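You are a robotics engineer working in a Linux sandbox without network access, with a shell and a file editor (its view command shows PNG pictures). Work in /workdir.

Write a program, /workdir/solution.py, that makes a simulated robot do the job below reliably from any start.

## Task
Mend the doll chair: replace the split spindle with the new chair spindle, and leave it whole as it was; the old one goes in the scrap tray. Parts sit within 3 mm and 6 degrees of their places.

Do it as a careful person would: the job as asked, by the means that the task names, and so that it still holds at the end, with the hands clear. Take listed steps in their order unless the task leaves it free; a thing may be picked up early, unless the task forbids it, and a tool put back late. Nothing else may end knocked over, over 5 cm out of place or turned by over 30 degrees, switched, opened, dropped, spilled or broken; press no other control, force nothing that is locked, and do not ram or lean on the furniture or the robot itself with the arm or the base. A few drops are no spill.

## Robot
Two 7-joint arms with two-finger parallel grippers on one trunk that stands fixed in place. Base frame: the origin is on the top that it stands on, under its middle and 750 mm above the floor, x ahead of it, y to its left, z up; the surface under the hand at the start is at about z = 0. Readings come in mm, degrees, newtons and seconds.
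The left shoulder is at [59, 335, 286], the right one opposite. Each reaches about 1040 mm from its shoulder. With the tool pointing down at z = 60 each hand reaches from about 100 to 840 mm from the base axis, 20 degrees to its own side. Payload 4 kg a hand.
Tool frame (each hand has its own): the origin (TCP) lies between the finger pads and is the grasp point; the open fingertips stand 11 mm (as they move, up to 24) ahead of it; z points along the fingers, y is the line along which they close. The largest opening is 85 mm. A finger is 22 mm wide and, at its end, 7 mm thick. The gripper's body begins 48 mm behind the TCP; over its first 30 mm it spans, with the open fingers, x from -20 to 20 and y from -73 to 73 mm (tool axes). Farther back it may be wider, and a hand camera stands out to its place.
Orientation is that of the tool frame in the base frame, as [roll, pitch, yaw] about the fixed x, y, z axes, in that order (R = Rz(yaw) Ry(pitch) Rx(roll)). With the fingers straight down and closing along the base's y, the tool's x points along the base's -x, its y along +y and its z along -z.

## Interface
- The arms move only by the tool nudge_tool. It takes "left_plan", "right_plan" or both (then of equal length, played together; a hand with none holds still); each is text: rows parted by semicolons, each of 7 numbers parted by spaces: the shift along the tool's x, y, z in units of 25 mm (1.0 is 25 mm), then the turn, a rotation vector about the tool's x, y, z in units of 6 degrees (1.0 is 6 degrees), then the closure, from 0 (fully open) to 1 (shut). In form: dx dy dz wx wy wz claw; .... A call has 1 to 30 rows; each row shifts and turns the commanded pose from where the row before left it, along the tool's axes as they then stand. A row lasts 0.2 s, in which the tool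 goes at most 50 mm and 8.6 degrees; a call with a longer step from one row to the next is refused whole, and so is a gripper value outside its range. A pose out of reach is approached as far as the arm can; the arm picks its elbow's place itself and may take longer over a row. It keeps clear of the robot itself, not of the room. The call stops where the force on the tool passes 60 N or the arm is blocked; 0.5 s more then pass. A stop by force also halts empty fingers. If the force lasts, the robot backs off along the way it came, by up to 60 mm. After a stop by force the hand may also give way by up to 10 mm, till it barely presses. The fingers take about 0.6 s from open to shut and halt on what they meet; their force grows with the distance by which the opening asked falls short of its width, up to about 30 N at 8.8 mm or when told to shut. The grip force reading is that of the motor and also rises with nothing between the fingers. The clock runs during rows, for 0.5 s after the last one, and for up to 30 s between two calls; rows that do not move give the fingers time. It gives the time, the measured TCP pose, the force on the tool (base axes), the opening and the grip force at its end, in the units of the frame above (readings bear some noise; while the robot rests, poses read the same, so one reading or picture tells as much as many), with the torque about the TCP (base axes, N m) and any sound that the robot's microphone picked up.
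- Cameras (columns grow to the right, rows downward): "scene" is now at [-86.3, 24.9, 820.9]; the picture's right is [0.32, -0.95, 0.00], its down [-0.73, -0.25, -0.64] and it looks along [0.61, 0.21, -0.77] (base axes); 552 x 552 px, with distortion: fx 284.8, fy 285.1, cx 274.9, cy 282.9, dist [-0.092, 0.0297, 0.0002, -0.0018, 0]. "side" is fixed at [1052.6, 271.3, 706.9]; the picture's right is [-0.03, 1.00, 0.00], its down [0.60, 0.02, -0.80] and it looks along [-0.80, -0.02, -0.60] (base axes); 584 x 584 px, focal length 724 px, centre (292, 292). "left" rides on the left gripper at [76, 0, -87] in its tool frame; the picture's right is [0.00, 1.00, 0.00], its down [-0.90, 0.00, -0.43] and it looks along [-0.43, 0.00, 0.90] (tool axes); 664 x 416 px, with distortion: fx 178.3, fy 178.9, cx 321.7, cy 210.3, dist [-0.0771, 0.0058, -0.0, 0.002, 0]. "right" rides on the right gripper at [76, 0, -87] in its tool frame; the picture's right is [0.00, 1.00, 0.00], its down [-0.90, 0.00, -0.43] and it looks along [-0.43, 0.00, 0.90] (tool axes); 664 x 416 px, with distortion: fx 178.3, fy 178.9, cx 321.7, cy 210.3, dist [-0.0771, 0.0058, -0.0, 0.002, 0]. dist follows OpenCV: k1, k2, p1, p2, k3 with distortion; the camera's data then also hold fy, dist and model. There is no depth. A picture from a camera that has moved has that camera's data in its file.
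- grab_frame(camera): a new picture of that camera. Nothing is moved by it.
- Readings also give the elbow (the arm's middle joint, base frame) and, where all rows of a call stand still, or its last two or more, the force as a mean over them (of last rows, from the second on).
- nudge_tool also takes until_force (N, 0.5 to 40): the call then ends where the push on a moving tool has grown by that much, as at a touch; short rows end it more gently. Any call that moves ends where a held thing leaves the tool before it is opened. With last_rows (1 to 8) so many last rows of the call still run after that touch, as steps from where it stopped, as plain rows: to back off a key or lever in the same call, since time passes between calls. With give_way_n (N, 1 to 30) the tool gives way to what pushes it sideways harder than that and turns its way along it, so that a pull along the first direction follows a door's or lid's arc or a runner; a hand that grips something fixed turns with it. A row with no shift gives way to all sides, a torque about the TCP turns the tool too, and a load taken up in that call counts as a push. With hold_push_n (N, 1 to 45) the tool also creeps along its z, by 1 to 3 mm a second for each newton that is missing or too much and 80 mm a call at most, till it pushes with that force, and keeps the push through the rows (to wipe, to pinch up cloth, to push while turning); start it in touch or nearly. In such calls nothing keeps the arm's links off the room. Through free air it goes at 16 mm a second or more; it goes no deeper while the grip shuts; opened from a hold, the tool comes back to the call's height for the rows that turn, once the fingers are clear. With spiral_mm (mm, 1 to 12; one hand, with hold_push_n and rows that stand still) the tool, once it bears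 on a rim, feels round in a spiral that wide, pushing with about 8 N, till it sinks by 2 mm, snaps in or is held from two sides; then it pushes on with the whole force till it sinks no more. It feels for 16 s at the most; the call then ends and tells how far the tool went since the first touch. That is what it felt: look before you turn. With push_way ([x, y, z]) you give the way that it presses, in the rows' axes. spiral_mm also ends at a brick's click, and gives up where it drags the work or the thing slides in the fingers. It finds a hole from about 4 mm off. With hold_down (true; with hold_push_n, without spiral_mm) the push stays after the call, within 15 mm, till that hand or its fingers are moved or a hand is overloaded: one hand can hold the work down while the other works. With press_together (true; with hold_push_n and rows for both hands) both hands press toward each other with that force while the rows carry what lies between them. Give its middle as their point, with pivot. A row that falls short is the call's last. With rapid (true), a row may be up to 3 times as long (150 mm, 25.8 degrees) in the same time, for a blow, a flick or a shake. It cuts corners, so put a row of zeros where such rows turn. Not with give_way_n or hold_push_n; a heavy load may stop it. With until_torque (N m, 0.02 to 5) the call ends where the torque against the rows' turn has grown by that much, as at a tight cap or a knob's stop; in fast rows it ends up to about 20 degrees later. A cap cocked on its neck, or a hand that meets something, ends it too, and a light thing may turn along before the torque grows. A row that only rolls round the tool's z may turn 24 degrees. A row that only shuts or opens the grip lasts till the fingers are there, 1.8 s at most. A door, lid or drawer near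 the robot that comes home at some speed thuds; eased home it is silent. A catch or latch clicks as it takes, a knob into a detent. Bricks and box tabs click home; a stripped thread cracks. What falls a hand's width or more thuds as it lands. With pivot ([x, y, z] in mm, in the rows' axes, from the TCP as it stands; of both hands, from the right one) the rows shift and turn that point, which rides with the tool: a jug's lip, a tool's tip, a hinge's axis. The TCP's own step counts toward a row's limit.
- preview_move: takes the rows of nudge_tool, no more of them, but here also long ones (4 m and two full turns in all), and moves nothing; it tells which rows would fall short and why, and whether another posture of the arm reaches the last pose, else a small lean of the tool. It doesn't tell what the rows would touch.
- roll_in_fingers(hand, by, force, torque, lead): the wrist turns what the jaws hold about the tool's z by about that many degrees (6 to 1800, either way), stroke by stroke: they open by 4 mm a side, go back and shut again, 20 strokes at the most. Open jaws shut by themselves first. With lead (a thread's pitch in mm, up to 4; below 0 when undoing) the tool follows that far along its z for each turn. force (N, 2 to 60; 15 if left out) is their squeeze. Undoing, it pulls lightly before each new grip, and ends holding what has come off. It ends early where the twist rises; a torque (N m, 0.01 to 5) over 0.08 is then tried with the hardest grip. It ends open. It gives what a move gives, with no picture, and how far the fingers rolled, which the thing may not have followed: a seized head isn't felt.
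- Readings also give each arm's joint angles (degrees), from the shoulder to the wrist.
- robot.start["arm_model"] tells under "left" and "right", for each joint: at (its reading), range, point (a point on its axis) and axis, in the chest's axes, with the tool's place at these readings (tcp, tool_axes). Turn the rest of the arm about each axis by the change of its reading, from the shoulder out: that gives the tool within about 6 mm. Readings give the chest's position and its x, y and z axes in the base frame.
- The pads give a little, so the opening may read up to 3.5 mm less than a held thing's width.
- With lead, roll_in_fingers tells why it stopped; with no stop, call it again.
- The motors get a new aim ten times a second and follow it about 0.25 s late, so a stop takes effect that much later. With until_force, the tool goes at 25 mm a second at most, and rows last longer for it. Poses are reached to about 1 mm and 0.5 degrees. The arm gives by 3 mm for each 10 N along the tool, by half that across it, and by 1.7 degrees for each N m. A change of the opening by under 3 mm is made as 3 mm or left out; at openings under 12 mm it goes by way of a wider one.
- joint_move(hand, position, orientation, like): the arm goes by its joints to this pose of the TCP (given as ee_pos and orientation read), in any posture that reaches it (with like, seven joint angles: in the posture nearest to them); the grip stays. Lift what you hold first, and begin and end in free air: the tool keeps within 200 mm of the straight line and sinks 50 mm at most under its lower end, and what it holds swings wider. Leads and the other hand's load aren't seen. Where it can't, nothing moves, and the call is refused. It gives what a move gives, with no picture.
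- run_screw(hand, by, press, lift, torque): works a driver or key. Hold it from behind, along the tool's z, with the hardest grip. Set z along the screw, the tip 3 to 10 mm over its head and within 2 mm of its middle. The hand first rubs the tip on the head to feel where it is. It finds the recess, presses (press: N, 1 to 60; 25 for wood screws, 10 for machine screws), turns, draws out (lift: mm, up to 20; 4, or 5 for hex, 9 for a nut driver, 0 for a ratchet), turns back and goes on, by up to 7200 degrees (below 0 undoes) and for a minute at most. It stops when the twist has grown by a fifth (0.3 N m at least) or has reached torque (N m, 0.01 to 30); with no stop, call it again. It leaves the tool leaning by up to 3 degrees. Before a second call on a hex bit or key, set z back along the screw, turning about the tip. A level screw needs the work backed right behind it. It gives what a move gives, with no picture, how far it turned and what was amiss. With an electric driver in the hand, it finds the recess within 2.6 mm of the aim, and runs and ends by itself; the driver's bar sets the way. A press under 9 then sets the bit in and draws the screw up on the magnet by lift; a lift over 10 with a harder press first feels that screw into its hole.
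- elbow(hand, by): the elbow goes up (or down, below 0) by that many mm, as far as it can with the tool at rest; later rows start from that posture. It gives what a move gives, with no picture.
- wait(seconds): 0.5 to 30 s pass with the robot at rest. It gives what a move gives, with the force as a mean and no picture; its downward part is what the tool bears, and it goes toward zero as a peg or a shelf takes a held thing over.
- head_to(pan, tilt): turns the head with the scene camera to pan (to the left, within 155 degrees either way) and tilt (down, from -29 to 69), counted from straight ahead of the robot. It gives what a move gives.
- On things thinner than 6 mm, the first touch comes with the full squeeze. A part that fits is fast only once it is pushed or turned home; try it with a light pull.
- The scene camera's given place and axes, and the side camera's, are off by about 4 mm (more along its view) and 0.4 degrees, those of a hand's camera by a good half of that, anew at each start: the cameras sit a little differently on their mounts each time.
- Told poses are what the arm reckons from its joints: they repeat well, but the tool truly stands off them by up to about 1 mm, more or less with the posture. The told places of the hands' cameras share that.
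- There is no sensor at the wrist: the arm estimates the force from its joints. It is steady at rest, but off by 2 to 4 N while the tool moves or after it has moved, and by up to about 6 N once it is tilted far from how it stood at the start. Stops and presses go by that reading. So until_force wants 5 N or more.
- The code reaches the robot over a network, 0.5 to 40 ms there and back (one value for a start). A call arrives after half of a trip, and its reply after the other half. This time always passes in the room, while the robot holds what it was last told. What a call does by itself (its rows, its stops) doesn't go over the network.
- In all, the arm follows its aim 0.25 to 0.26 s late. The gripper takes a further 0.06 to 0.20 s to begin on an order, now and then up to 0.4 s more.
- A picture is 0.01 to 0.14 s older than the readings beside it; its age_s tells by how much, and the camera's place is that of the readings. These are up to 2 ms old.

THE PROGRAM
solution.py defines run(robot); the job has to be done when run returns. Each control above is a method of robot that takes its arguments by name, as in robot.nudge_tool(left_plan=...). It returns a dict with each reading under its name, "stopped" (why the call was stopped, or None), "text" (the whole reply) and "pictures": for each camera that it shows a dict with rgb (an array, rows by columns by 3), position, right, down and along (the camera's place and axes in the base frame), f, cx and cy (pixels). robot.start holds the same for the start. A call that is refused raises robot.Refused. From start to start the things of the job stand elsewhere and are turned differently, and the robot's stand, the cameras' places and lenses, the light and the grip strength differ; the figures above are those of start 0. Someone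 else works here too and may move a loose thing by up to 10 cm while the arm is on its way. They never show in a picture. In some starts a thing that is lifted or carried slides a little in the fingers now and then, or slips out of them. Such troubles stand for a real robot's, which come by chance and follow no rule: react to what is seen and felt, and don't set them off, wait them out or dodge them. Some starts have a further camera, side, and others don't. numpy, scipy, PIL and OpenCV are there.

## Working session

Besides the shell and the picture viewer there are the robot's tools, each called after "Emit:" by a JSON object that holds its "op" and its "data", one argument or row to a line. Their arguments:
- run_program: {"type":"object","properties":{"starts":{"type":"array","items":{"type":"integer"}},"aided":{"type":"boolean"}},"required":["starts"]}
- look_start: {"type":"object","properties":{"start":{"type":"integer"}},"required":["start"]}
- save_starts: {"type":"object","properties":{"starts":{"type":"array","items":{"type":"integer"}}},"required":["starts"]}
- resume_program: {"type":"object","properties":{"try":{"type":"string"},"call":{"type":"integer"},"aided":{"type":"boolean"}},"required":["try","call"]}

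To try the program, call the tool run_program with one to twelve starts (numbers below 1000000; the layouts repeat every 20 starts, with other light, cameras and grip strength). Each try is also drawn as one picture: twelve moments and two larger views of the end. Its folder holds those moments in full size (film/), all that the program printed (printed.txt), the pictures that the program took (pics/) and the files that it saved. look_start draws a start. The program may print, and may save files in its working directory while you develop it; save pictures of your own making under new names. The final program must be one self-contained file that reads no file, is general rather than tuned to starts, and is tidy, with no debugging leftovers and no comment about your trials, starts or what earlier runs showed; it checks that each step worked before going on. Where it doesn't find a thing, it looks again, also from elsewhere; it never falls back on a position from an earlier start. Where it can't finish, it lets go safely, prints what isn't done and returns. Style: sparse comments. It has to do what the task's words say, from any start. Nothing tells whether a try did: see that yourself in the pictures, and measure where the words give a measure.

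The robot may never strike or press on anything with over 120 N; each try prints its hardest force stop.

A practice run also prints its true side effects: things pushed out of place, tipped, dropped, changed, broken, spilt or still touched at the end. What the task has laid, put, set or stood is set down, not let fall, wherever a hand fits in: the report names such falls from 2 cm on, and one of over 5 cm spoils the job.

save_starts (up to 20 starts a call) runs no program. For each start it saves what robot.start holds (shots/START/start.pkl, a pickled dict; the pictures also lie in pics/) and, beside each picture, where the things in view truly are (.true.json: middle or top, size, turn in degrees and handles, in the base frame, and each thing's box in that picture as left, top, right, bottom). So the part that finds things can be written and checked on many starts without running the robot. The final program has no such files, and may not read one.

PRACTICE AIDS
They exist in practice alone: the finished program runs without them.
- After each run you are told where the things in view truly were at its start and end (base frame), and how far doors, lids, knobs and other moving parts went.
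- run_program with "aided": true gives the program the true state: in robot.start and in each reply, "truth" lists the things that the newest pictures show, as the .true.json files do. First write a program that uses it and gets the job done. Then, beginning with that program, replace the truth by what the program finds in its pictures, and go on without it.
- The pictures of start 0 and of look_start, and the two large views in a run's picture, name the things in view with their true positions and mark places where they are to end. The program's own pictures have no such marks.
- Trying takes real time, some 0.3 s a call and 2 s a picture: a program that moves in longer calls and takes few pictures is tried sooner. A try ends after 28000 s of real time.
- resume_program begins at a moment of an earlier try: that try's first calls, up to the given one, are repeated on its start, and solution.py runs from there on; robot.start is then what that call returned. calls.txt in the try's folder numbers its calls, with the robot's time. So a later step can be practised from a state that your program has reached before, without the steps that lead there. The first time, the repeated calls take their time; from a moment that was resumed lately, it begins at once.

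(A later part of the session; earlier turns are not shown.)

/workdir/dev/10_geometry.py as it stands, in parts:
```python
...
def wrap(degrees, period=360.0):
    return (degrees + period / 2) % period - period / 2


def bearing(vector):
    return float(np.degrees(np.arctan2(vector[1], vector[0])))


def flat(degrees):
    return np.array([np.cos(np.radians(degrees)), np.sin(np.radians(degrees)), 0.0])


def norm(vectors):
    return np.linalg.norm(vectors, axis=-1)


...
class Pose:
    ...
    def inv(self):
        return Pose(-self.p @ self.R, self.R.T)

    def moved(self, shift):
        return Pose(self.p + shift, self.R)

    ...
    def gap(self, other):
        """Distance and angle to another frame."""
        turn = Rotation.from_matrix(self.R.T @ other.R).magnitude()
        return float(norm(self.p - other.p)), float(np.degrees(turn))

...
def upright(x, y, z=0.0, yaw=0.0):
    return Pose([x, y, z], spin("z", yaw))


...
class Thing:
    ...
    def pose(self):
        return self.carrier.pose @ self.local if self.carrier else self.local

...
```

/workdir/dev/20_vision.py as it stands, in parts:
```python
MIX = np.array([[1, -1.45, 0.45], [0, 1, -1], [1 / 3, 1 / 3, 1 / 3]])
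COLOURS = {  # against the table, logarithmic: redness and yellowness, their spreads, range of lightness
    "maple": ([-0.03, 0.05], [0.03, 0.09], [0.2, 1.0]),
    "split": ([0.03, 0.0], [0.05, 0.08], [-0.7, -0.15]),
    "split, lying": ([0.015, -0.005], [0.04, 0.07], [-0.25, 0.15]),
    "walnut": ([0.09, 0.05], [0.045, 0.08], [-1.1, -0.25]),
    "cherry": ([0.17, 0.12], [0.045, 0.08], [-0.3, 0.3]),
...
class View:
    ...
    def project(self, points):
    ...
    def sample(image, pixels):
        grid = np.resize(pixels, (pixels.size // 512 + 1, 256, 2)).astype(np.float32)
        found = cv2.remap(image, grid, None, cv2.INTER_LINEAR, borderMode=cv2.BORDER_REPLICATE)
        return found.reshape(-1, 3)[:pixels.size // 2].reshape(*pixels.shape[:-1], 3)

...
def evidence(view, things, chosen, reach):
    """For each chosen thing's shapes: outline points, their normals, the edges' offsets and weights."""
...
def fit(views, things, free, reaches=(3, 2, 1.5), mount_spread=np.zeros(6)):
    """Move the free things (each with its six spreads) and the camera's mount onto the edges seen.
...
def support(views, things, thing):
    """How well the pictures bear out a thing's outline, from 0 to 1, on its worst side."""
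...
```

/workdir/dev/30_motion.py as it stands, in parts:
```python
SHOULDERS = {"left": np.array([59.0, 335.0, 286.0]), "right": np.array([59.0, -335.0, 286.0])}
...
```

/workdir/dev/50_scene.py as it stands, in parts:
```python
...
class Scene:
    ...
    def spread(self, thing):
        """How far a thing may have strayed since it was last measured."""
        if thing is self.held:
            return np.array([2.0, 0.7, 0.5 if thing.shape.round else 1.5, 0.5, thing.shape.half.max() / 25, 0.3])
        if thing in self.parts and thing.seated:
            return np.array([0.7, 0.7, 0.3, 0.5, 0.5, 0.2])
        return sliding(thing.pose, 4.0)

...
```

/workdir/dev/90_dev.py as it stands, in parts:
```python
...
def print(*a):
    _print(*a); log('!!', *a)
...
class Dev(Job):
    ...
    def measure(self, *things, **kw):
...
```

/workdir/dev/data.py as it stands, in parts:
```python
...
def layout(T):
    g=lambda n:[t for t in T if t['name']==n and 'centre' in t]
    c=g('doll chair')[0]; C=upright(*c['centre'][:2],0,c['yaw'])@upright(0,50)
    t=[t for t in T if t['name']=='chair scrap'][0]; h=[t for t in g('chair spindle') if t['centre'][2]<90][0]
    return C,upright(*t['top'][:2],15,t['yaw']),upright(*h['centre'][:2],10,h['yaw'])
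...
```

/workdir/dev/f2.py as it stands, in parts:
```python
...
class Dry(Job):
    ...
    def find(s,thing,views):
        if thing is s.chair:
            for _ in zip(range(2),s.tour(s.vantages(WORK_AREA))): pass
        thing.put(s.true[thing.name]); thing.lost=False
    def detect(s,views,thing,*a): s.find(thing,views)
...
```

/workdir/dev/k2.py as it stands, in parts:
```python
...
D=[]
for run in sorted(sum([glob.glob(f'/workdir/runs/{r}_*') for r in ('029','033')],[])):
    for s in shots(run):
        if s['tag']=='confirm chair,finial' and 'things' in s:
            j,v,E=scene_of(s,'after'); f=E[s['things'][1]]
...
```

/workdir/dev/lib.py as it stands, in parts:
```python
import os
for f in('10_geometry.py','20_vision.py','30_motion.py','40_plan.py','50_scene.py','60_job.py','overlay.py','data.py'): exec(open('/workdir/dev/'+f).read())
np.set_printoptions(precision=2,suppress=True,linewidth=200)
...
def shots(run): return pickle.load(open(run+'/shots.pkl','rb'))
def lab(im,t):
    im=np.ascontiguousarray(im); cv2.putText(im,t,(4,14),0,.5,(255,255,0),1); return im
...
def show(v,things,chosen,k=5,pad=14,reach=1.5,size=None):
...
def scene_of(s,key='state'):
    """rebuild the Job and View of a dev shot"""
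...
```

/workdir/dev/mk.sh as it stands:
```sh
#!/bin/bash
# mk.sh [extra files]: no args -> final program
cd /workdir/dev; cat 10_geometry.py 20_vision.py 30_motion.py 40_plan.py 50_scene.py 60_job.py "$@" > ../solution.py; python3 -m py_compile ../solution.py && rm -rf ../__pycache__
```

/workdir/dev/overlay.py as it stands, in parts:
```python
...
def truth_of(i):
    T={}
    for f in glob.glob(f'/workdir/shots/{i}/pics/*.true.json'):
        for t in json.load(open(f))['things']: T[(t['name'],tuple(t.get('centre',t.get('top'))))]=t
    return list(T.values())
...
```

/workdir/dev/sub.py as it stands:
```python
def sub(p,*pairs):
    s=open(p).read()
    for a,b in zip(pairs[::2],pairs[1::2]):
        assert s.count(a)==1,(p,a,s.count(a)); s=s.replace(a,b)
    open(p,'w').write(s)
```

```bash
cd /workdir/dev; export OMP_NUM_THREADS=1; sed -i 's/thing.put(s.true\[thing.name\]); thing.lost=False/thing.put(s.true[thing.name]); thing.lost=thing.doubtful=False/' f2.py; python3 f2.py 3 10 | cut -c1-60; cat > k8.py <<'EOF'
# replay measure() offline on recorded shots
exec(open('lib.py').read())
import sys
for k,s in enumerate(shots('/workdir/runs/'+sys.argv[1])):
    if 'things' in s and k%3==0:
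        j,v,E=scene_of(s); j.look=lambda:v; th=[E[i] for i in s['things']]; m=j.measure(*th); j2,_,E2=scene_of(s,'after')
        print(k,[t.name for t in m],*[round(a.pose.gap(b.pose)[0],1) for a,b in zip(E,E2) if a in th],end=' | ')
EOF
python3 k8.py 033_start70; ./mk.sh 90_dev.py
```

```text
3 rows 830 slack 1.9 tolls [11. 12. 13.]  [535. 384.   0.] 4
13 rows 826 slack -11.8 tolls [11. 12. 13.] survey find tour
9 [] 0.1 0.2 | 12 [] 0.0 0.7 | 15 [] 0.0 0.6 | 18 [] 0.1 0.0 | 21 [] 0.1 0.0 | 24 [] 0.0 0.0 | 27 [] 0.0 | 30 [] 0.3 0.1 | 33 [] 0.1 0.0 | 36 [] 0.6 | 39 [] 0.0 0.4 | 42 [] 0.0 0.3 | 
```

Emit:
{"op": "run_program", "data": {
  "starts": [85,86,87,88,89,90,91,92,93,94,95,96],
  "aided": false
}}

```text
start 85: the program ran to its end; ended at 411 s after 269 calls; force stops 0; side effects: none; picture: runs/036_start85/film.png
truly, at the start (base frame, mm): doll chair middle [568.0, 366.0, 122.0], turned -8.0 degrees; chair spindle middle [546.0, 420.0, 154.0], turned -8.0 degrees; chair spindle middle [614.0, 562.0, 71.0], turned 14.0 degrees; chair spindle middle [605.0, 411.0, 154.0], turned -8.0 degrees; crest rail middle [575.0, 416.0, 218.0], turned -8.0 degrees; walnut finial middle [516.0, 424.0, 243.0], turned -8.0 degrees; walnut finial middle [635.0, 407.0, 243.0], turned -8.0 degrees; split spindle middle [575.0, 416.0, 154.0], turned -8.0 degrees; chair scrap top [297.0, 372.0, 5.0], turned 29.0 degrees; oil bottle middle [478.0, 45.0, 45.0], turned 45.0 degrees; wax brush middle [424.0, -9.0, 20.0], turned 45.0 degrees; beeswax tin middle [363.0, -69.0, 15.0], turned 45.0 degrees; oak gift tray middle [284.0, 124.0, 15.0], turned 45.0 degrees
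truly, at the end (base frame, mm): doll chair middle [567.0, 367.0, 122.0], turned -8.0 degrees; chair spindle middle [545.0, 421.0, 154.0], turned -8.0 degrees; chair spindle middle [574.0, 416.0, 154.0], turned 66.0 degrees; chair spindle middle [604.0, 412.0, 154.0], turned -8.0 degrees; crest rail middle [574.0, 416.0, 218.0], turned -8.0 degrees; walnut finial middle [515.0, 425.0, 243.0], turned -98.0 degrees; walnut finial middle [634.0, 408.0, 243.0], turned -9.0 degrees; split spindle middle [297.0, 371.0, 12.0], turned -151.0 degrees; chair scrap top [297.0, 372.0, 5.0], turned 29.0 degrees; spindle holder middle [614.0, 561.0, 10.0], turned 14.0 degrees

start 86: the program ran to its end; ended at 411 s after 283 calls; force stops 0; side effects: none; picture: runs/036_start86/film.png
truly, at the start (base frame, mm): doll chair middle [552.0, 226.0, 122.0], turned 95.0 degrees; chair spindle middle [506.0, 191.0, 154.0], turned 95.0 degrees; chair spindle middle [394.0, 502.0, 71.0], turned 61.0 degrees; chair spindle middle [500.0, 251.0, 154.0], turned 95.0 degrees; crest rail middle [503.0, 221.0, 218.0], turned 95.0 degrees; walnut finial middle [508.0, 161.0, 243.0], turned 95.0 degrees; walnut finial middle [497.0, 281.0, 243.0], turned 95.0 degrees; split spindle middle [503.0, 221.0, 154.0], turned 95.0 degrees; chair scrap top [265.0, 315.0, 5.0], turned 48.0 degrees; oil bottle middle [407.0, -25.0, 45.0], turned 45.0 degrees; wax brush middle [353.0, -80.0, 20.0], turned 45.0 degrees; oak gift tray middle [213.0, 53.0, 15.0], turned 45.0 degrees; spindle holder middle [394.0, 502.0, 10.0], turned 61.0 degrees; scrap tray middle [265.0, 315.0, 15.0], turned 48.0 degrees
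truly, at the end (base frame, mm): doll chair middle [553.0, 226.0, 122.0], turned 95.0 degrees; chair spindle middle [506.0, 192.0, 154.0], turned 94.0 degrees; chair spindle middle [503.0, 222.0, 154.0], turned 4.0 degrees; chair spindle middle [501.0, 251.0, 154.0], turned 95.0 degrees; crest rail middle [504.0, 221.0, 218.0], turned 95.0 degrees; walnut finial middle [509.0, 162.0, 243.0], turned 50.0 degrees; walnut finial middle [498.0, 281.0, 243.0], turned 95.0 degrees; split spindle middle [264.0, 314.0, 12.0], turned 49.0 degrees; chair scrap top [265.0, 315.0, 5.0], turned 48.0 degrees

start 87: the program ran to its end; ended at 458 s after 302 calls; force stops 0; side effects: none; picture: runs/036_start87/film.png
truly, at the start (base frame, mm): doll chair middle [657.0, 390.0, 122.0], turned 43.0 degrees; chair spindle middle [601.0, 405.0, 154.0], turned 43.0 degrees; chair spindle middle [518.0, 568.0, 71.0], turned 80.0 degrees; chair spindle middle [645.0, 447.0, 154.0], turned 43.0 degrees; crest rail middle [623.0, 426.0, 218.0], turned 43.0 degrees; walnut finial middle [579.0, 385.0, 243.0], turned 43.0 degrees; walnut finial middle [667.0, 467.0, 243.0], turned 43.0 degrees; split spindle middle [623.0, 426.0, 154.0], turned 43.0 degrees; chair scrap top [496.0, 283.0, 5.0], turned 15.0 degrees; oak gift tray middle [354.0, 124.0, 15.0], turned 45.0 degrees; wax brush middle [494.0, -9.0, 20.0], turned 45.0 degrees; oil bottle middle [549.0, 45.0, 45.0], turned 45.0 degrees; beeswax tin middle [434.0, -69.0, 15.0], turned 45.0 degrees
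truly, at the end (base frame, mm): doll chair middle [657.0, 390.0, 122.0], turned 43.0 degrees; chair spindle middle [602.0, 406.0, 154.0], turned 43.0 degrees; chair spindle middle [623.0, 427.0, 154.0], turned 147.0 degrees; chair spindle middle [645.0, 447.0, 154.0], turned 43.0 degrees; crest rail middle [624.0, 427.0, 218.0], turned 43.0 degrees; walnut finial middle [579.0, 386.0, 243.0], turned -26.0 degrees; walnut finial middle [667.0, 468.0, 243.0], turned 64.0 degrees; split spindle middle [498.0, 283.0, 12.0], turned 14.0 degrees; chair scrap top [496.0, 283.0, 5.0], turned 15.0 degrees; spindle holder middle [518.0, 568.0, 10.0], turned 80.0 degrees; scrap tray middle [496.0, 283.0, 15.0], turned 15.0 degrees

start 88: the program ran to its end; ended at 438 s after 284 calls; force stops 0; side effects: none; picture: runs/036_start88/film.png
truly, at the start (base frame, mm): doll chair middle [501.0, 381.0, 122.0], turned 58.0 degrees; chair spindle middle [443.0, 382.0, 154.0], turned 58.0 degrees; chair spindle middle [623.0, 484.0, 71.0], turned 18.0 degrees; chair spindle middle [474.0, 433.0, 154.0], turned 58.0 degrees; crest rail middle [459.0, 408.0, 218.0], turned 58.0 degrees; walnut finial middle [427.0, 357.0, 243.0], turned 58.0 degrees; walnut finial middle [490.0, 459.0, 243.0], turned 58.0 degrees; split spindle middle [459.0, 408.0, 154.0], turned 58.0 degrees; chair scrap top [572.0, 130.0, 5.0], turned 89.0 degrees; spindle holder middle [623.0, 484.0, 10.0], turned 18.0 degrees
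truly, at the end (base frame, mm): doll chair middle [501.0, 382.0, 122.0], turned 58.0 degrees; chair spindle middle [443.0, 382.0, 154.0], turned 58.0 degrees; chair spindle middle [458.0, 408.0, 154.0], turned -32.0 degrees; chair spindle middle [474.0, 433.0, 154.0], turned 58.0 degrees; crest rail middle [459.0, 408.0, 218.0], turned 58.0 degrees; walnut finial middle [427.0, 357.0, 243.0], turned -33.0 degrees; walnut finial middle [490.0, 459.0, 243.0], turned 58.0 degrees; split spindle middle [571.0, 134.0, 12.0], turned -90.0 degrees; chair scrap top [572.0, 130.0, 5.0], turned 89.0 degrees; spindle holder middle [623.0, 483.0, 10.0], turned 18.0 degrees; beeswax tin middle [363.0, -140.0, 15.0], turned 45.0 degrees

start 89: the program ran to its end; ended at 419 s after 274 calls; force stops 0; side effects: none; picture: runs/036_start89/film.png
truly, at the start (base frame, mm): doll chair middle [520.0, 155.0, 122.0], turned 28.0 degrees; chair spindle middle [470.0, 185.0, 154.0], turned 28.0 degrees; chair spindle middle [515.0, 456.0, 71.0], turned 61.0 degrees; chair spindle middle [523.0, 213.0, 154.0], turned 28.0 degrees; crest rail middle [497.0, 199.0, 218.0], turned 28.0 degrees; walnut finial middle [444.0, 171.0, 243.0], turned 28.0 degrees; walnut finial middle [550.0, 227.0, 243.0], turned 28.0 degrees; split spindle middle [497.0, 199.0, 154.0], turned 28.0 degrees; chair scrap top [366.0, 333.0, 5.0], turned -8.0 degrees; oil bottle middle [407.0, -25.0, 45.0], turned 45.0 degrees; wax brush middle [353.0, -80.0, 20.0], turned 45.0 degrees; oak gift tray middle [213.0, 53.0, 15.0], turned 45.0 degrees; beeswax tin middle [293.0, -140.0, 15.0], turned 45.0 degrees
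truly, at the end (base frame, mm): doll chair middle [520.0, 155.0, 122.0], turned 28.0 degrees; chair spindle middle [470.0, 185.0, 154.0], turned 28.0 degrees; chair spindle middle [497.0, 199.0, 154.0], turned 13.0 degrees; chair spindle middle [523.0, 213.0, 154.0], turned 28.0 degrees; crest rail middle [497.0, 199.0, 218.0], turned 28.0 degrees; walnut finial middle [444.0, 171.0, 243.0], turned -62.0 degrees; walnut finial middle [550.0, 227.0, 243.0], turned 27.0 degrees; split spindle middle [365.0, 332.0, 12.0], turned -8.0 degrees; chair scrap top [366.0, 333.0, 5.0], turned -8.0 degrees; scrap tray middle [366.0, 333.0, 15.0], turned -8.0 degrees

start 90: the program ran to its end; ended at 419 s after 275 calls; force stops 0; side effects: none; picture: runs/036_start90/film.png
truly, at the start (base frame, mm): doll chair middle [576.0, 427.0, 122.0], turned 72.0 degrees; chair spindle middle [519.0, 414.0, 154.0], turned 72.0 degrees; chair spindle middle [512.0, 576.0, 71.0], turned 44.0 degrees; chair spindle middle [537.0, 471.0, 154.0], turned 72.0 degrees; crest rail middle [528.0, 442.0, 218.0], turned 72.0 degrees; walnut finial middle [510.0, 385.0, 243.0], turned 72.0 degrees; walnut finial middle [547.0, 500.0, 243.0], turned 72.0 degrees; split spindle middle [528.0, 442.0, 154.0], turned 72.0 degrees; chair scrap top [392.0, 326.0, 5.0], turned 45.0 degrees
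truly, at the end (base frame, mm): doll chair middle [576.0, 427.0, 122.0], turned 72.0 degrees; chair spindle middle [519.0, 414.0, 154.0], turned 72.0 degrees; chair spindle middle [528.0, 442.0, 154.0], turned 102.0 degrees; chair spindle middle [538.0, 471.0, 154.0], turned 72.0 degrees; crest rail middle [529.0, 443.0, 218.0], turned 72.0 degrees; walnut finial middle [510.0, 385.0, 243.0], turned 32.0 degrees; walnut finial middle [547.0, 500.0, 243.0], turned 72.0 degrees; split spindle middle [394.0, 325.0, 12.0], turned 46.0 degrees; chair scrap top [392.0, 326.0, 5.0], turned 46.0 degrees; spindle holder middle [512.0, 576.0, 10.0], turned 44.0 degrees

start 91: the program ran to its end; ended at 410 s after 273 calls; force stops 0; side effects: none; picture: runs/036_start91/film.png
truly, at the start (base frame, mm): doll chair middle [601.0, 236.0, 122.0], turned -7.0 degrees; chair spindle middle [578.0, 290.0, 154.0], turned -7.0 degrees; chair spindle middle [664.0, 427.0, 71.0], turned 37.0 degrees; chair spindle middle [637.0, 282.0, 154.0], turned -7.0 degrees; crest rail middle [607.0, 286.0, 218.0], turned -7.0 degrees; walnut finial middle [548.0, 294.0, 243.0], turned -7.0 degrees; walnut finial middle [667.0, 278.0, 243.0], turned -7.0 degrees; split spindle middle [607.0, 286.0, 154.0], turned -7.0 degrees; chair scrap top [355.0, 398.0, 5.0], turned 47.0 degrees; scrap tray middle [355.0, 398.0, 15.0], turned 47.0 degrees; oil bottle middle [478.0, -25.0, 45.0], turned 45.0 degrees
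truly, at the end (base frame, mm): doll chair middle [601.0, 235.0, 122.0], turned -8.0 degrees; chair spindle middle [578.0, 289.0, 154.0], turned -7.0 degrees; chair spindle middle [607.0, 285.0, 154.0], turned 97.0 degrees; chair spindle middle [637.0, 281.0, 154.0], turned -8.0 degrees; crest rail middle [608.0, 285.0, 218.0], turned -8.0 degrees; walnut finial middle [548.0, 293.0, 243.0], turned -98.0 degrees; walnut finial middle [667.0, 277.0, 243.0], turned -9.0 degrees; split spindle middle [355.0, 397.0, 12.0], turned -132.0 degrees; chair scrap top [355.0, 398.0, 5.0], turned 47.0 degrees; spindle holder middle [664.0, 427.0, 10.0], turned 37.0 degrees; beeswax tin middle [363.0, -140.0, 15.0], turned 45.0 degrees

start 92: the program ran to its end; ended at 453 s after 307 calls; force stops 0; side effects: none; picture: runs/036_start92/film.png
truly, at the start (base frame, mm): doll chair middle [280.0, 545.0, 122.0], turned 65.0 degrees; chair spindle middle [222.0, 539.0, 154.0], turned 65.0 degrees; chair spindle middle [25.0, 547.0, 71.0], turned 72.0 degrees; chair spindle middle [248.0, 593.0, 154.0], turned 65.0 degrees; crest rail middle [235.0, 566.0, 218.0], turned 65.0 degrees; walnut finial middle [209.0, 512.0, 243.0], turned 65.0 degrees; walnut finial middle [260.0, 620.0, 243.0], turned 65.0 degrees; split spindle middle [235.0, 566.0, 154.0], turned 65.0 degrees; chair scrap top [335.0, 338.0, 5.0], turned 84.0 degrees; spindle holder middle [25.0, 547.0, 10.0], turned 72.0 degrees
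truly, at the end (base frame, mm): doll chair middle [278.0, 546.0, 122.0], turned 65.0 degrees; chair spindle middle [220.0, 540.0, 154.0], turned 65.0 degrees; chair spindle middle [233.0, 567.0, 154.0], turned 124.0 degrees; chair spindle middle [246.0, 594.0, 154.0], turned 65.0 degrees; crest rail middle [234.0, 567.0, 218.0], turned 65.0 degrees; walnut finial middle [208.0, 513.0, 243.0], turned -26.0 degrees; walnut finial middle [259.0, 621.0, 243.0], turned 67.0 degrees; split spindle middle [335.0, 340.0, 12.0], turned 84.0 degrees; chair scrap top [335.0, 338.0, 5.0], turned 84.0 degrees

start 93: the program ran to its end; ended at 461 s after 299 calls; force stops 0; side effects: none; picture: runs/036_start93/film.png
truly, at the start (base frame, mm): doll chair middle [612.0, 284.0, 122.0], turned 54.0 degrees; chair spindle middle [554.0, 290.0, 154.0], turned 54.0 degrees; chair spindle middle [468.0, 449.0, 71.0], turned 54.0 degrees; chair spindle middle [589.0, 338.0, 154.0], turned 54.0 degrees; crest rail middle [572.0, 314.0, 218.0], turned 54.0 degrees; walnut finial middle [536.0, 266.0, 243.0], turned 54.0 degrees; walnut finial middle [607.0, 362.0, 243.0], turned 54.0 degrees; split spindle middle [572.0, 314.0, 154.0], turned 54.0 degrees; chair scrap top [437.0, 181.0, 5.0], turned 81.0 degrees; oil bottle middle [443.0, -61.0, 45.0], turned 45.0 degrees; oak gift tray middle [248.0, 18.0, 15.0], turned 45.0 degrees; wax brush middle [388.0, -115.0, 20.0], turned 45.0 degrees; scrap tray middle [437.0, 181.0, 15.0], turned 81.0 degrees; beeswax tin middle [328.0, -175.0, 15.0], turned 45.0 degrees; spindle holder middle [468.0, 449.0, 10.0], turned 54.0 degrees
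truly, at the end (base frame, mm): doll chair middle [613.0, 286.0, 122.0], turned 53.0 degrees; chair spindle middle [555.0, 291.0, 154.0], turned 53.0 degrees; chair spindle middle [572.0, 316.0, 154.0], turned 114.0 degrees; chair spindle middle [590.0, 339.0, 154.0], turned 54.0 degrees; crest rail middle [572.0, 315.0, 218.0], turned 53.0 degrees; walnut finial middle [537.0, 267.0, 243.0], turned -37.0 degrees; walnut finial middle [608.0, 364.0, 243.0], turned 59.0 degrees; split spindle middle [430.0, 187.0, 12.0], turned 68.0 degrees; chair scrap top [437.0, 181.0, 5.0], turned 81.0 degrees; spindle holder middle [468.0, 449.0, 10.0], turned 54.0 degrees; beeswax tin middle [328.0, -175.0, 15.0], turned 45.0 degrees; wax brush middle [388.0, -115.0, 20.0], turned 45.0 degrees

start 94: the program ran to its end; ended at 461 s after 298 calls; force stops 0; side effects: none; picture: runs/036_start94/film.png
truly, at the start (base frame, mm): doll chair middle [595.0, 267.0, 122.0], turned -12.0 degrees; chair spindle middle [576.0, 322.0, 154.0], turned -12.0 degrees; chair spindle middle [407.0, 402.0, 71.0], turned 17.0 degrees; chair spindle middle [634.0, 310.0, 154.0], turned -12.0 degrees; crest rail middle [605.0, 316.0, 218.0], turned -12.0 degrees; walnut finial middle [546.0, 329.0, 243.0], turned -12.0 degrees; walnut finial middle [664.0, 304.0, 243.0], turned -12.0 degrees; split spindle middle [605.0, 316.0, 154.0], turned -12.0 degrees; chair scrap top [394.0, 207.0, 5.0], turned -145.0 degrees; oil bottle middle [407.0, -25.0, 45.0], turned 45.0 degrees; wax brush middle [353.0, -80.0, 20.0], turned 45.0 degrees; scrap tray middle [394.0, 207.0, 15.0], turned -145.0 degrees; oak gift tray middle [213.0, 53.0, 15.0], turned 45.0 degrees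; beeswax tin middle [293.0, -140.0, 15.0], turned 45.0 degrees
truly, at the end (base frame, mm): doll chair middle [595.0, 268.0, 122.0], turned -12.0 degrees; chair spindle middle [576.0, 323.0, 154.0], turned -11.0 degrees; chair spindle middle [605.0, 317.0, 154.0], turned 82.0 degrees; chair spindle middle [635.0, 311.0, 154.0], turned -12.0 degrees; crest rail middle [605.0, 317.0, 218.0], turned -12.0 degrees; walnut finial middle [547.0, 329.0, 243.0], turned -123.0 degrees; walnut finial middle [664.0, 305.0, 243.0], turned -12.0 degrees; split spindle middle [394.0, 207.0, 12.0], turned -145.0 degrees; chair scrap top [394.0, 207.0, 5.0], turned -144.0 degrees; spindle holder middle [407.0, 402.0, 10.0], turned 17.0 degrees

start 95: the program ran to its end; ended at 413 s after 285 calls; force stops 0; side effects: none; picture: runs/036_start95/film.png
truly, at the start (base frame, mm): doll chair middle [559.0, 286.0, 122.0], turned 6.0 degrees; chair spindle middle [524.0, 332.0, 154.0], turned 6.0 degrees; chair spindle middle [554.0, 505.0, 71.0], turned 44.0 degrees; chair spindle middle [584.0, 339.0, 154.0], turned 6.0 degrees; crest rail middle [554.0, 335.0, 218.0], turned 6.0 degrees; walnut finial middle [494.0, 329.0, 243.0], turned 6.0 degrees; walnut finial middle [614.0, 342.0, 243.0], turned 6.0 degrees; split spindle middle [554.0, 335.0, 154.0], turned 6.0 degrees; chair scrap top [349.0, 425.0, 5.0], turned 20.0 degrees; oil bottle middle [478.0, -25.0, 45.0], turned 45.0 degrees; wax brush middle [424.0, -80.0, 20.0], turned 45.0 degrees; oak gift tray middle [284.0, 53.0, 15.0], turned 45.0 degrees; beeswax tin middle [363.0, -140.0, 15.0], turned 45.0 degrees
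truly, at the end (base frame, mm): doll chair middle [558.0, 287.0, 122.0], turned 6.0 degrees; chair spindle middle [523.0, 334.0, 154.0], turned 6.0 degrees; chair spindle middle [553.0, 336.0, 154.0], turned 97.0 degrees; chair spindle middle [583.0, 340.0, 154.0], turned 6.0 degrees; crest rail middle [553.0, 337.0, 218.0], turned 6.0 degrees; walnut finial middle [493.0, 330.0, 243.0], turned -94.0 degrees; walnut finial middle [612.0, 343.0, 243.0], turned 6.0 degrees; split spindle middle [346.0, 424.0, 12.0], turned 20.0 degrees; chair scrap top [349.0, 425.0, 5.0], turned 20.0 degrees; spindle holder middle [553.0, 505.0, 10.0], turned 44.0 degrees; beeswax tin middle [363.0, -140.0, 15.0], turned 45.0 degrees

start 96: the program ran to its end; ended at 425 s after 289 calls; force stops 0; side effects: none; picture: runs/036_start96/film.png
truly, at the start (base frame, mm): doll chair middle [599.0, 307.0, 122.0], turned 1.0 degrees; chair spindle middle [568.0, 356.0, 154.0], turned 1.0 degrees; chair spindle middle [391.0, 439.0, 71.0], turned 40.0 degrees; chair spindle middle [628.0, 357.0, 154.0], turned 1.0 degrees; crest rail middle [598.0, 357.0, 218.0], turned 1.0 degrees; walnut finial middle [538.0, 355.0, 243.0], turned 1.0 degrees; walnut finial middle [658.0, 358.0, 243.0], turned 1.0 degrees; split spindle middle [598.0, 357.0, 154.0], turned 1.0 degrees; chair scrap top [471.0, 127.0, 5.0], turned -146.0 degrees; oil bottle middle [407.0, -25.0, 45.0], turned 45.0 degrees; spindle holder middle [391.0, 439.0, 10.0], turned 40.0 degrees; scrap tray middle [471.0, 127.0, 15.0], turned -146.0 degrees; wax brush middle [353.0, -80.0, 20.0], turned 45.0 degrees; oak gift tray middle [213.0, 53.0, 15.0], turned 45.0 degrees; beeswax tin middle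 [293.0, -140.0, 15.0], turned 45.0 degrees
truly, at the end (base frame, mm): doll chair middle [598.0, 306.0, 122.0], turned 1.0 degrees; chair spindle middle [567.0, 356.0, 154.0], turned 1.0 degrees; chair spindle middle [597.0, 357.0, 154.0], turned 93.0 degrees; chair spindle middle [627.0, 357.0, 154.0], turned 1.0 degrees; crest rail middle [597.0, 356.0, 218.0], turned 1.0 degrees; walnut finial middle [537.0, 355.0, 243.0], turned -89.0 degrees; walnut finial middle [657.0, 358.0, 243.0], turned 1.0 degrees; split spindle middle [471.0, 128.0, 12.0], turned 34.0 degrees; chair scrap top [471.0, 127.0, 5.0], turned -146.0 degrees
```

```bash
cd /workdir/dev; python3 sm.py 036 14 | cut -c1-150; cp -r . /tmp/dev_036 2>/dev/null; mkdir -p old3; cp [1-6]0_*.py old3/
```

```text
start85 ['end 269 410.7 cpu 53 mount [-0.4 -1.5 -0.2]'] cha.23 fin.40 fin*.35 cre.68 cre*.73 spl.21 spl*.21 scr.27 spi.36 new.25 new*.35
start86 ['end 283 411.2 cpu 50 mount [ 1.4 -1.5 -2.8]'] cha.29 fin.46 fin*.46 cre.60 cre*.67 spl.25 spl*.38 scr.26 spi.40 new.31 new*.42
start87 ['end 302 458.1 cpu 65 mount [-0.9  3.1 -2.2]'] cha.32 fin.33 fin*.28 cre.49 cre*.56 spl.28 spl*.28 scr.16 spi.34 new.27 new*.35
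        23 scrap s0.16 d0.0/0.0 e split s0.28 d3.8/0.8 e
       3 touches in step 219 340.2 crest rail held -> (0, 0, 218) w 19.9 [  4  5
start88 ['end 284 437.5 cpu 65 mount [0.  1.2 4.7]'] cha.40 fin.51 fin*.39 cre.71 cre*.76 spl.09 spl*.30 scr.53 spi.35 new.33 new*.38
      ? detect split spindle 2 0.39 [570.6 134.7  11.9] 90 e 
start89 ['end 274 419.4 cpu 53 mount [1.6 0.1 3. ]'] cha.32 fin.42 fin*.40 cre.72 cre*.78 spl.37 spl*.31 scr.39 spi.49 new.49 new*.44
          # refused joint_move it found no way there; nothing moved
start90 ['end 275 419.3 cpu 50 mount [ 0.1 -1.  -1.4]'] cha.40 fin.40 fin*.35 cre.71 cre*.70 spl.34 spl*.32 scr.26 spi.33 new.38 new*.39
start91 ['end 273 409.7 cpu 53 mount [ 2.4  0.1 -0.6]'] cha.30 fin.39 fin*.38 cre.71 cre*.76 spl.28 spl*.25 scr.40 spi.48 new.45 new*.42
start92 ['end 307 453.4 cpu 53 mount [-2.  -0.4 -2. ]'] cha.34 fin.17 fin*.27 cre.58 cre*.71 spl.38 spl*.23 scr.39 spi.52 new.36 new*.34
      ? detect finial 2 0.51 [208.5 512.  244. ] 0 e 
start93 ['end 299 461.0 cpu 62 mount [-0.1 -0.1 -2.2]'] cha.38 fin.49 fin*.48 cre.77 cre*.77 spl.07 spl*.42 scr.27 spi.43 new.34 new*.46
        22 scrap s0.40 d0.7/0.0 e split* s0.42 d9.1/4.1 e
      ? detect split spindle 2 0.39 [430.7 188.2  11.7] 90 e 
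start94 ['end 298 460.6 cpu 73 mount [-0.6  1.   0.7]'] cha.28 fin.15 fin*.27 cre.58 cre*.60 spl.22 spl*.25 scr.27 spi.45 new.30 new*.23
      ? detect finial 2 0.73 [546.  328.9 244. ] 0 e 
start95 ['end 285 412.9 cpu 52 mount [-1.9 -0.7  2. ]'] cha.31 fin.21 fin*.30 cre.66 cre*.81 spl.41 spl*.24 scr.36 spi.50 new.42 new*.38
        23 scrap s0.36 d0.6/0.8 e split s0.41 d3.9/0.3 e
start96 ['end 289 425.3 cpu 59 mount [-0.7 -1.3 -6.4]'] cha.25 fin.23 fin*.26 cre.54 cre*.60 spl.25 spl*.26 scr.56 spi.47 new.31 new*.39
```

View /workdir/runs/036_start93/film.png

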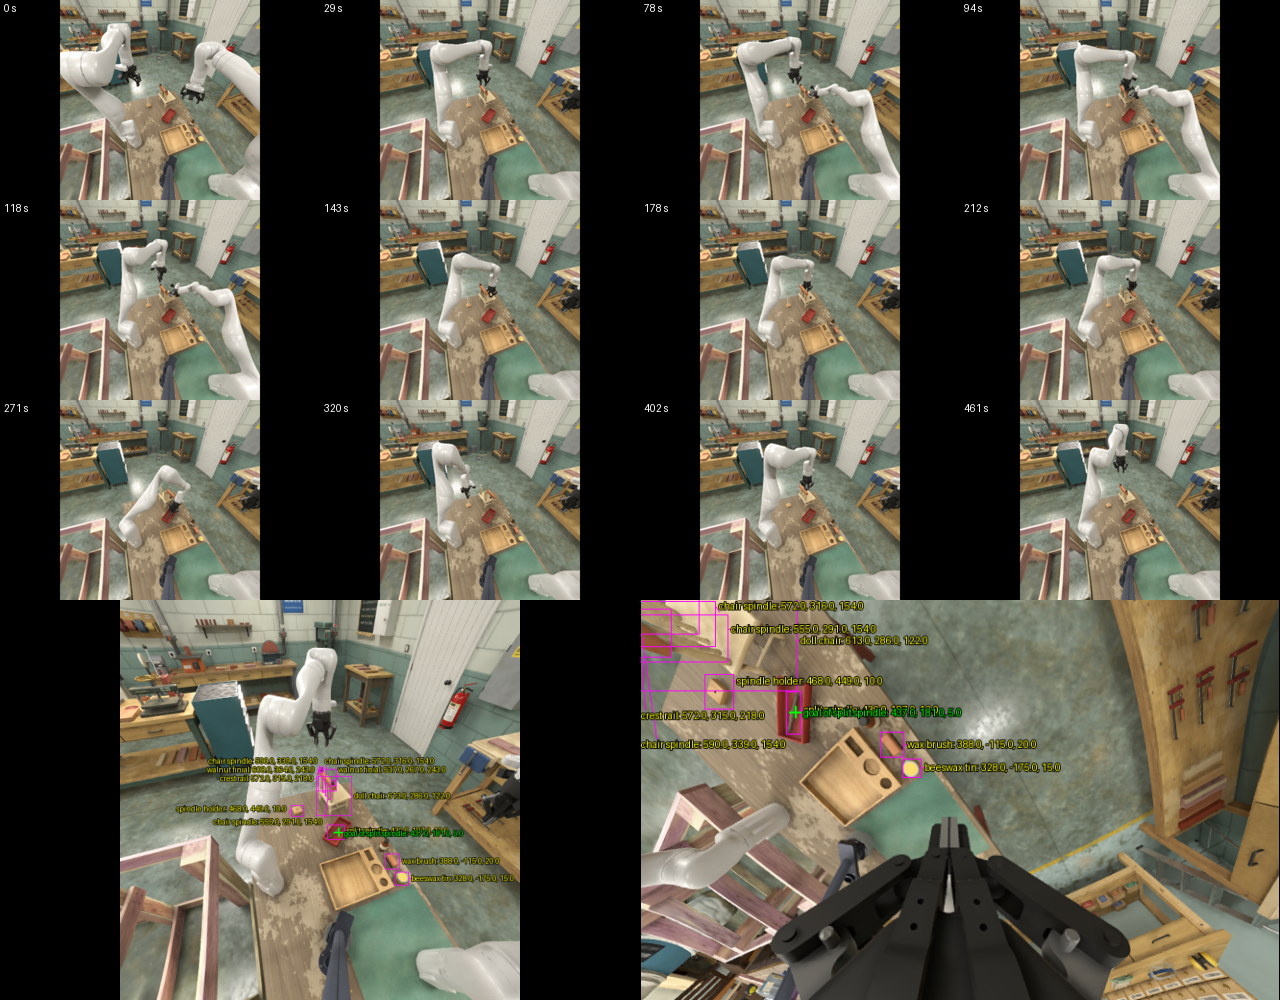

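```bash
cd /workdir/dev; export OMP_NUM_THREADS=1; for s in 92 94 95 96; do grep -n -B2 -E "finia s0\.(1|2[0-4])" ../runs/036_start$s/log.txt | cut -c1-140; done; cat > k9.py <<'EOF'
exec(open('lib.py').read())
from PIL import Image
import sys
ims=[]
for a in sys.argv[1:]:
    run,k=a.split(':'); s=shots('/workdir/runs/'+run)[int(k)]
    for key in 'state','after':
        j,v,E=scene_of(s,key); f=E[s['things'][-1]]
        im=show(v,j.things,[f],size=300); o=np.zeros((302,302,3),np.uint8); o[:im.shape[0],:im.shape[1]]=im; ims.append(lab(o,f'{a[-5:]} {key} {support([v],j.things,f):.2f}'))
while len(ims)%4: ims.append(ims[0]*0)
Image.fromarray(np.vstack([np.hstack(ims[i:i+4]) for i in range(0,len(ims),4)])).save('/workdir/pics/d2.png')
EOF
```

```text
11-      # 62 118.7 nudge heard: pop
12-step 69 130.3 finial  -> (-45, -71, 114.5) w 38.0 [-49   6   8 100  -1  74 -53]
13:    8 chair s0.45 d0.2/0.1 e finia s0.17 d0.1/0.1 e
11-      # 57 114.1 nudge heard: pop
12-step 64 124.3 finial  -> (-45, -71, 114.5) w 38.1 [  8  44  17  41 -12  96 -30]
13:    8 chair s0.50 d0.2/0.1 e finia s0.15 d0.3/0.1 e
8-    6 chair s0.44 d0.6/0.1 e finia s0.36 d0.4/0.1 e
9-      # 40 96.0 nudge heard: pop
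10:    7 chair s0.49 d0.5/0.1 e finia s0.21 d0.8/0.1 e
6-    5 chair s0.49 d0.5/0.0 e
7-  press [-2.1 -1.2 17.3] [592.  303.9 128. ]
8:    6 chair s0.49 d0.6/0.1 e finia s0.23 d0.5/0.1 e
```

```bash
cd /workdir/dev; export OMP_NUM_THREADS=1; python3 k9.py 036_start92:8 036_start94:8 036_start95:7 036_start96:6
```

```text
(no output)
```

View /workdir/pics/d2.png

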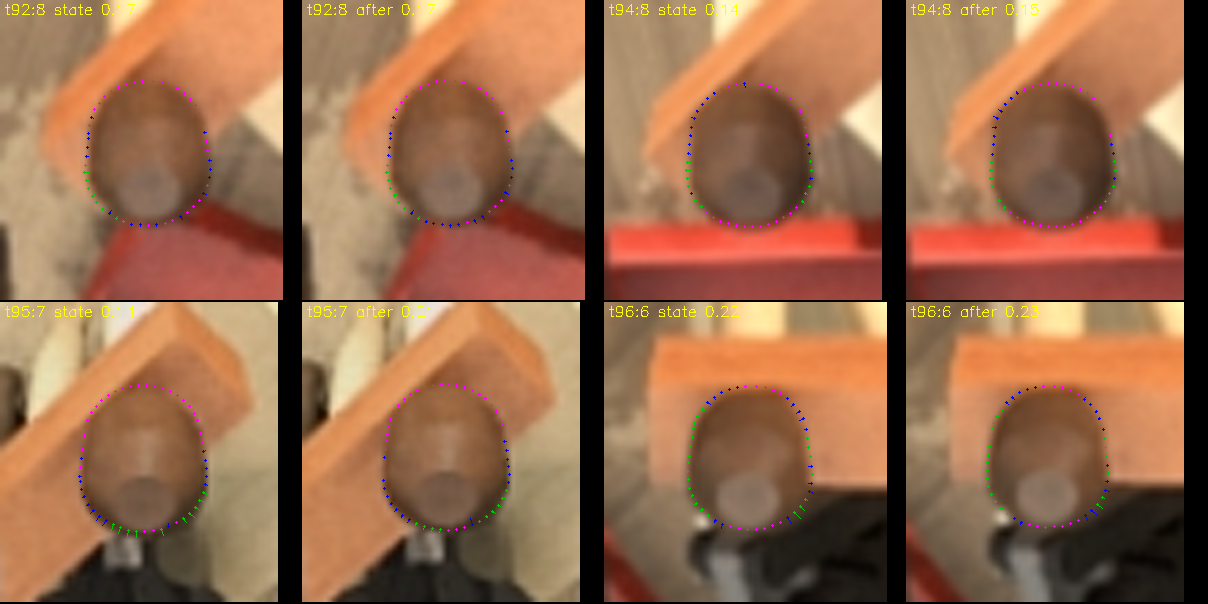

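```bash
cd /workdir/dev; export OMP_NUM_THREADS=1; cat > k10.py <<'EOF'
exec(open('lib.py').read())
SC=[]
for run in sorted(sum([glob.glob(f'/workdir/runs/{r}_*') for r in ('033','036')],[])):
    for k,s in enumerate(shots(run)):
        if s['tag']=='confirm chair,finial' and 'things' in s:
            j,v,E=scene_of(s,'after'); f=E[s['things'][1]]
            if f is not j.held: SC.append((run[-2:],k,j,v,f))
T=[]
for r,k,j,v,f in SC:
    for _,P,n,sh,su in evidence(v,j.things,[f],1.5):
        t=(v.sample(v.tone,v.project(P)-2*n)-v.table)@MIX.T; T.append(np.r_[np.median(t,0),np.percentile(t,85,0)])
T=np.array(T); print(len(T)); print(np.percentile(T,[1,10,50,90,99],0))
for c in [COLOURS['walnut'],([0.10,0.07],[0.055,0.1],[-1.1,-0.25]),([0.09,0.05],[0.045,0.08],[-1.1,-0.1]),([0.10,0.07],[0.055,0.1],[-1.1,-0.1])]:
    COLOURS['walnut']=c; S=np.array([support([v],j.things,f) for r,k,j,v,f in SC])
    N=[]
    for r,k,j,v,f in SC:
        b=f.local; i=j.parts.index(f)
        f.local=b.moved(25*flat(k*77)); fit([v],[t for t in j.things],{f:j.spread(f)},(4,2.5,1.5)); N.append(support([v],j.things,f)); f.local=b
    print(c,np.percentile(S,[0,1,5,50]),'false',np.percentile(N,[50,90,99,100]))
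EOF
python3 k10.py
```

```text
242
[[ 0.04  0.04 -0.74  0.06  0.07 -0.63]
 [ 0.06  0.05 -0.65  0.07  0.09 -0.49]
 [ 0.1   0.08 -0.51  0.13  0.11 -0.34]
 [ 0.12  0.1  -0.39  0.16  0.14 -0.18]
 [ 0.16  0.14 -0.29  0.18  0.2  -0.02]]
([0.09, 0.05], [0.045, 0.08], [-1.1, -0.25]) [0.15 0.22 0.35 0.56] false [0.02 0.04 0.07 0.09]
([0.1, 0.07], [0.055, 0.1], [-1.1, -0.25]) [0.22 0.31 0.41 0.62] false [0.02 0.05 0.08 0.11]
([0.09, 0.05], [0.045, 0.08], [-1.1, -0.1]) [0.14 0.22 0.34 0.55] false [0.02 0.05 0.08 0.09]
([0.1, 0.07], [0.055, 0.1], [-1.1, -0.1]) [0.2  0.31 0.4  0.6 ] false [0.02 0.07 0.1  0.12]
```

```bash
cd /workdir/dev; export OMP_NUM_THREADS=1; python3 - <<'EOF'
from sub import sub
sub('20_vision.py','"walnut": ([0.09, 0.05], [0.045, 0.08], [-1.1, -0.25])','"walnut": ([0.1, 0.07], [0.055, 0.1], [-1.1, -0.25])')
EOF
cat data.py | head -30; cat > k11.py <<'EOF'
exec(open('lib.py').read())
import re
B={}
for i in range(20):
    T=truth_of(i); C,t,h=layout(T); b=[x for x in T if x['name']=='oil bottle']
    if not b: print(i,'no bottle'); continue
    F=upright(*b[0]['centre'][:2],0,b[0]['yaw']).inv(); sh=SHOULDERS['left']*[1,1,0]
    f=lambda P:f'{(F@P).p[:2].round()} {(F@P).yaw:.0f}'
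    print(i,'shoulder',F(sh)[:2].round(),b[0]['yaw'],'| chair',f(C@upright(0,-50)),'r',round(norm(C.p-sh)),'rel',round(wrap(C.yaw-bearing(C.p-sh))),'| tray',f(upright(*t.p[:2],0,t.yaw)),round(norm(t.p[:2]-sh[:2])),'| holder',f(upright(*h.p[:2],0,h.yaw)),round(norm(h.p[:2]-sh[:2])))
EOF
python3 k11.py
```

```text
import pickle,glob,json,numpy as np
from scipy.spatial.transform import Rotation
def pose_of(r,h): return Pose(r[h+'_ee_pos'],Rotation.from_euler('xyz',r[h+'_orientation'],degrees=True).as_matrix())
def layout(T):
    g=lambda n:[t for t in T if t['name']==n and 'centre' in t]
    c=g('doll chair')[0]; C=upright(*c['centre'][:2],0,c['yaw'])@upright(0,50)
    t=[t for t in T if t['name']=='chair scrap'][0]; h=[t for t in g('chair spindle') if t['centre'][2]<90][0]
    return C,upright(*t['top'][:2],15,t['yaw']),upright(*h['centre'][:2],10,h['yaw'])
def bodies_of(C,t,h):
    B=[(SEAT,C@upright(0,-50,95.5))]+[(POST,C@upright(u,0,173)) for u in(-60,60)]+[(SPLIT if u==0 else SPINDLE,C@upright(u,0,154)) for u in(-30,0,30)]
    B+=[(RAIL,C@upright(0,0,218))]+[(FINIAL,C@upright(u,0,242.5)) for u in(-60,60)]
    return B+[(TRAY,t),(HOLDER,h),(SPINDLE,h@upright(0,0,61))]
def start(i): return pickle.load(open(f'/workdir/shots/{i}/start.pkl','rb'))
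0 shoulder [  8. 501.] 45.0 | chair [303.  39.] 9 r 502 rel 64 | tray [299. 226.] 85 400 | holder [440. 208.] 18 521
1 shoulder [  8. 501.] 45.0 | chair [294.  31.] 14 r 502 rel 71 | tray [257. 225.] 98 371 | holder [431. 322.] -21 458
2 shoulder [-91. 551.] 45.0 | chair [293. 342.] 48 r 389 rel 75 | tray [227. 105.] -26 547 | holder [457. 353.] 21 583
3 shoulder [  8. 501.] 45.0 | chair [346. 161.] -41 r 478 rel -2 | tray [134.  70.] -151 448 | holder [370. 401.] 15 375
4 shoulder [-91. 551.] 45.0 | chair [311.  82.] 72 r 576 rel 124 | tray [222. 301.] 7 401 | holder [337. 269.] -39 512
5 shoulder [-91. 501.] 45.0 | chair [291. 163.] -53 r 522 rel -17 | tray [103. 359.] -16 241 | holder [462. 269.] -31 600
6 shoulder [  8. 501.] 45.0 | chair [280.  75.] 50 r 457 rel 109 | tray [140. 341.] 3 207 | holder [363. 382.] 16 374
7 no bottle
8 shoulder [-42. 551.] 45.0 | chair [303. 271.] 13 r 406 rel 48 | tray [176.  43.] 44 552 | holder [462. 257.] -27 583
9 shoulder [  8. 501.] 45.0 | chair [207.  47.] -17 r 458 rel 45 | tray [224. 282.] -53 307 | holder [416. 264.] 16 472
10 shoulder [-141.  552.] 45.0 | chair [289. 251.] 27 r 482 rel 59 | tray [ 88. 310.] -0 333 | holder [349. 402.] -1 513
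11 shoulder [-42. 551.] 45.0 | chair [272.  98.] -52 r 550 rel -2 | tray [212. 386.] 2 303 | holder [451. 188.] -8 612
12 shoulder [165. 347.] 90.0 | chair [375. 126.] -25 r 290 rel 12 | tray [168.  71.] -6 276 | holder [377. 381.] -18 215
13 shoulder [  8. 552.] 45.0 | chair [363. 124.] 9 r 513 rel 56 | tray [167. 175.] 36 408 | holder [378. 343.] 9 425
14 shoulder [  8. 501.] 45.0 | chair [339.  74.] -57 r 547 rel -10 | tray [155. 173.] 170 359 | holder [302. 302.] -28 354
15 shoulder [-42. 551.] 45.0 | chair [277. 163.] -39 r 495 rel 6 | tray [227. 409.] -25 304 | holder [429. 321.] -1 523
16 shoulder [  8. 501.] 45.0 | chair [371.  99.] -44 r 540 rel -1 | tray [153.  62.] 169 462 | holder [317. 339.] -5 348
17 shoulder [-42. 551.] 45.0 | chair [289. 196.] 9 r 445 rel 52 | tray [218. 392.] -22 304 | holder [393. 338.] 24 484
18 shoulder [  8. 501.] 45.0 | chair [376.  82.] -15 r 531 rel 29 | tray [141.  51.] 111 469 | holder [355. 402.] 3 360
19 shoulder [  8. 501.] 45.0 | chair [292. 110.] -36 r 470 rel 12 | tray [216. 361.] 9 250 | holder [369. 294.] 22 416
```

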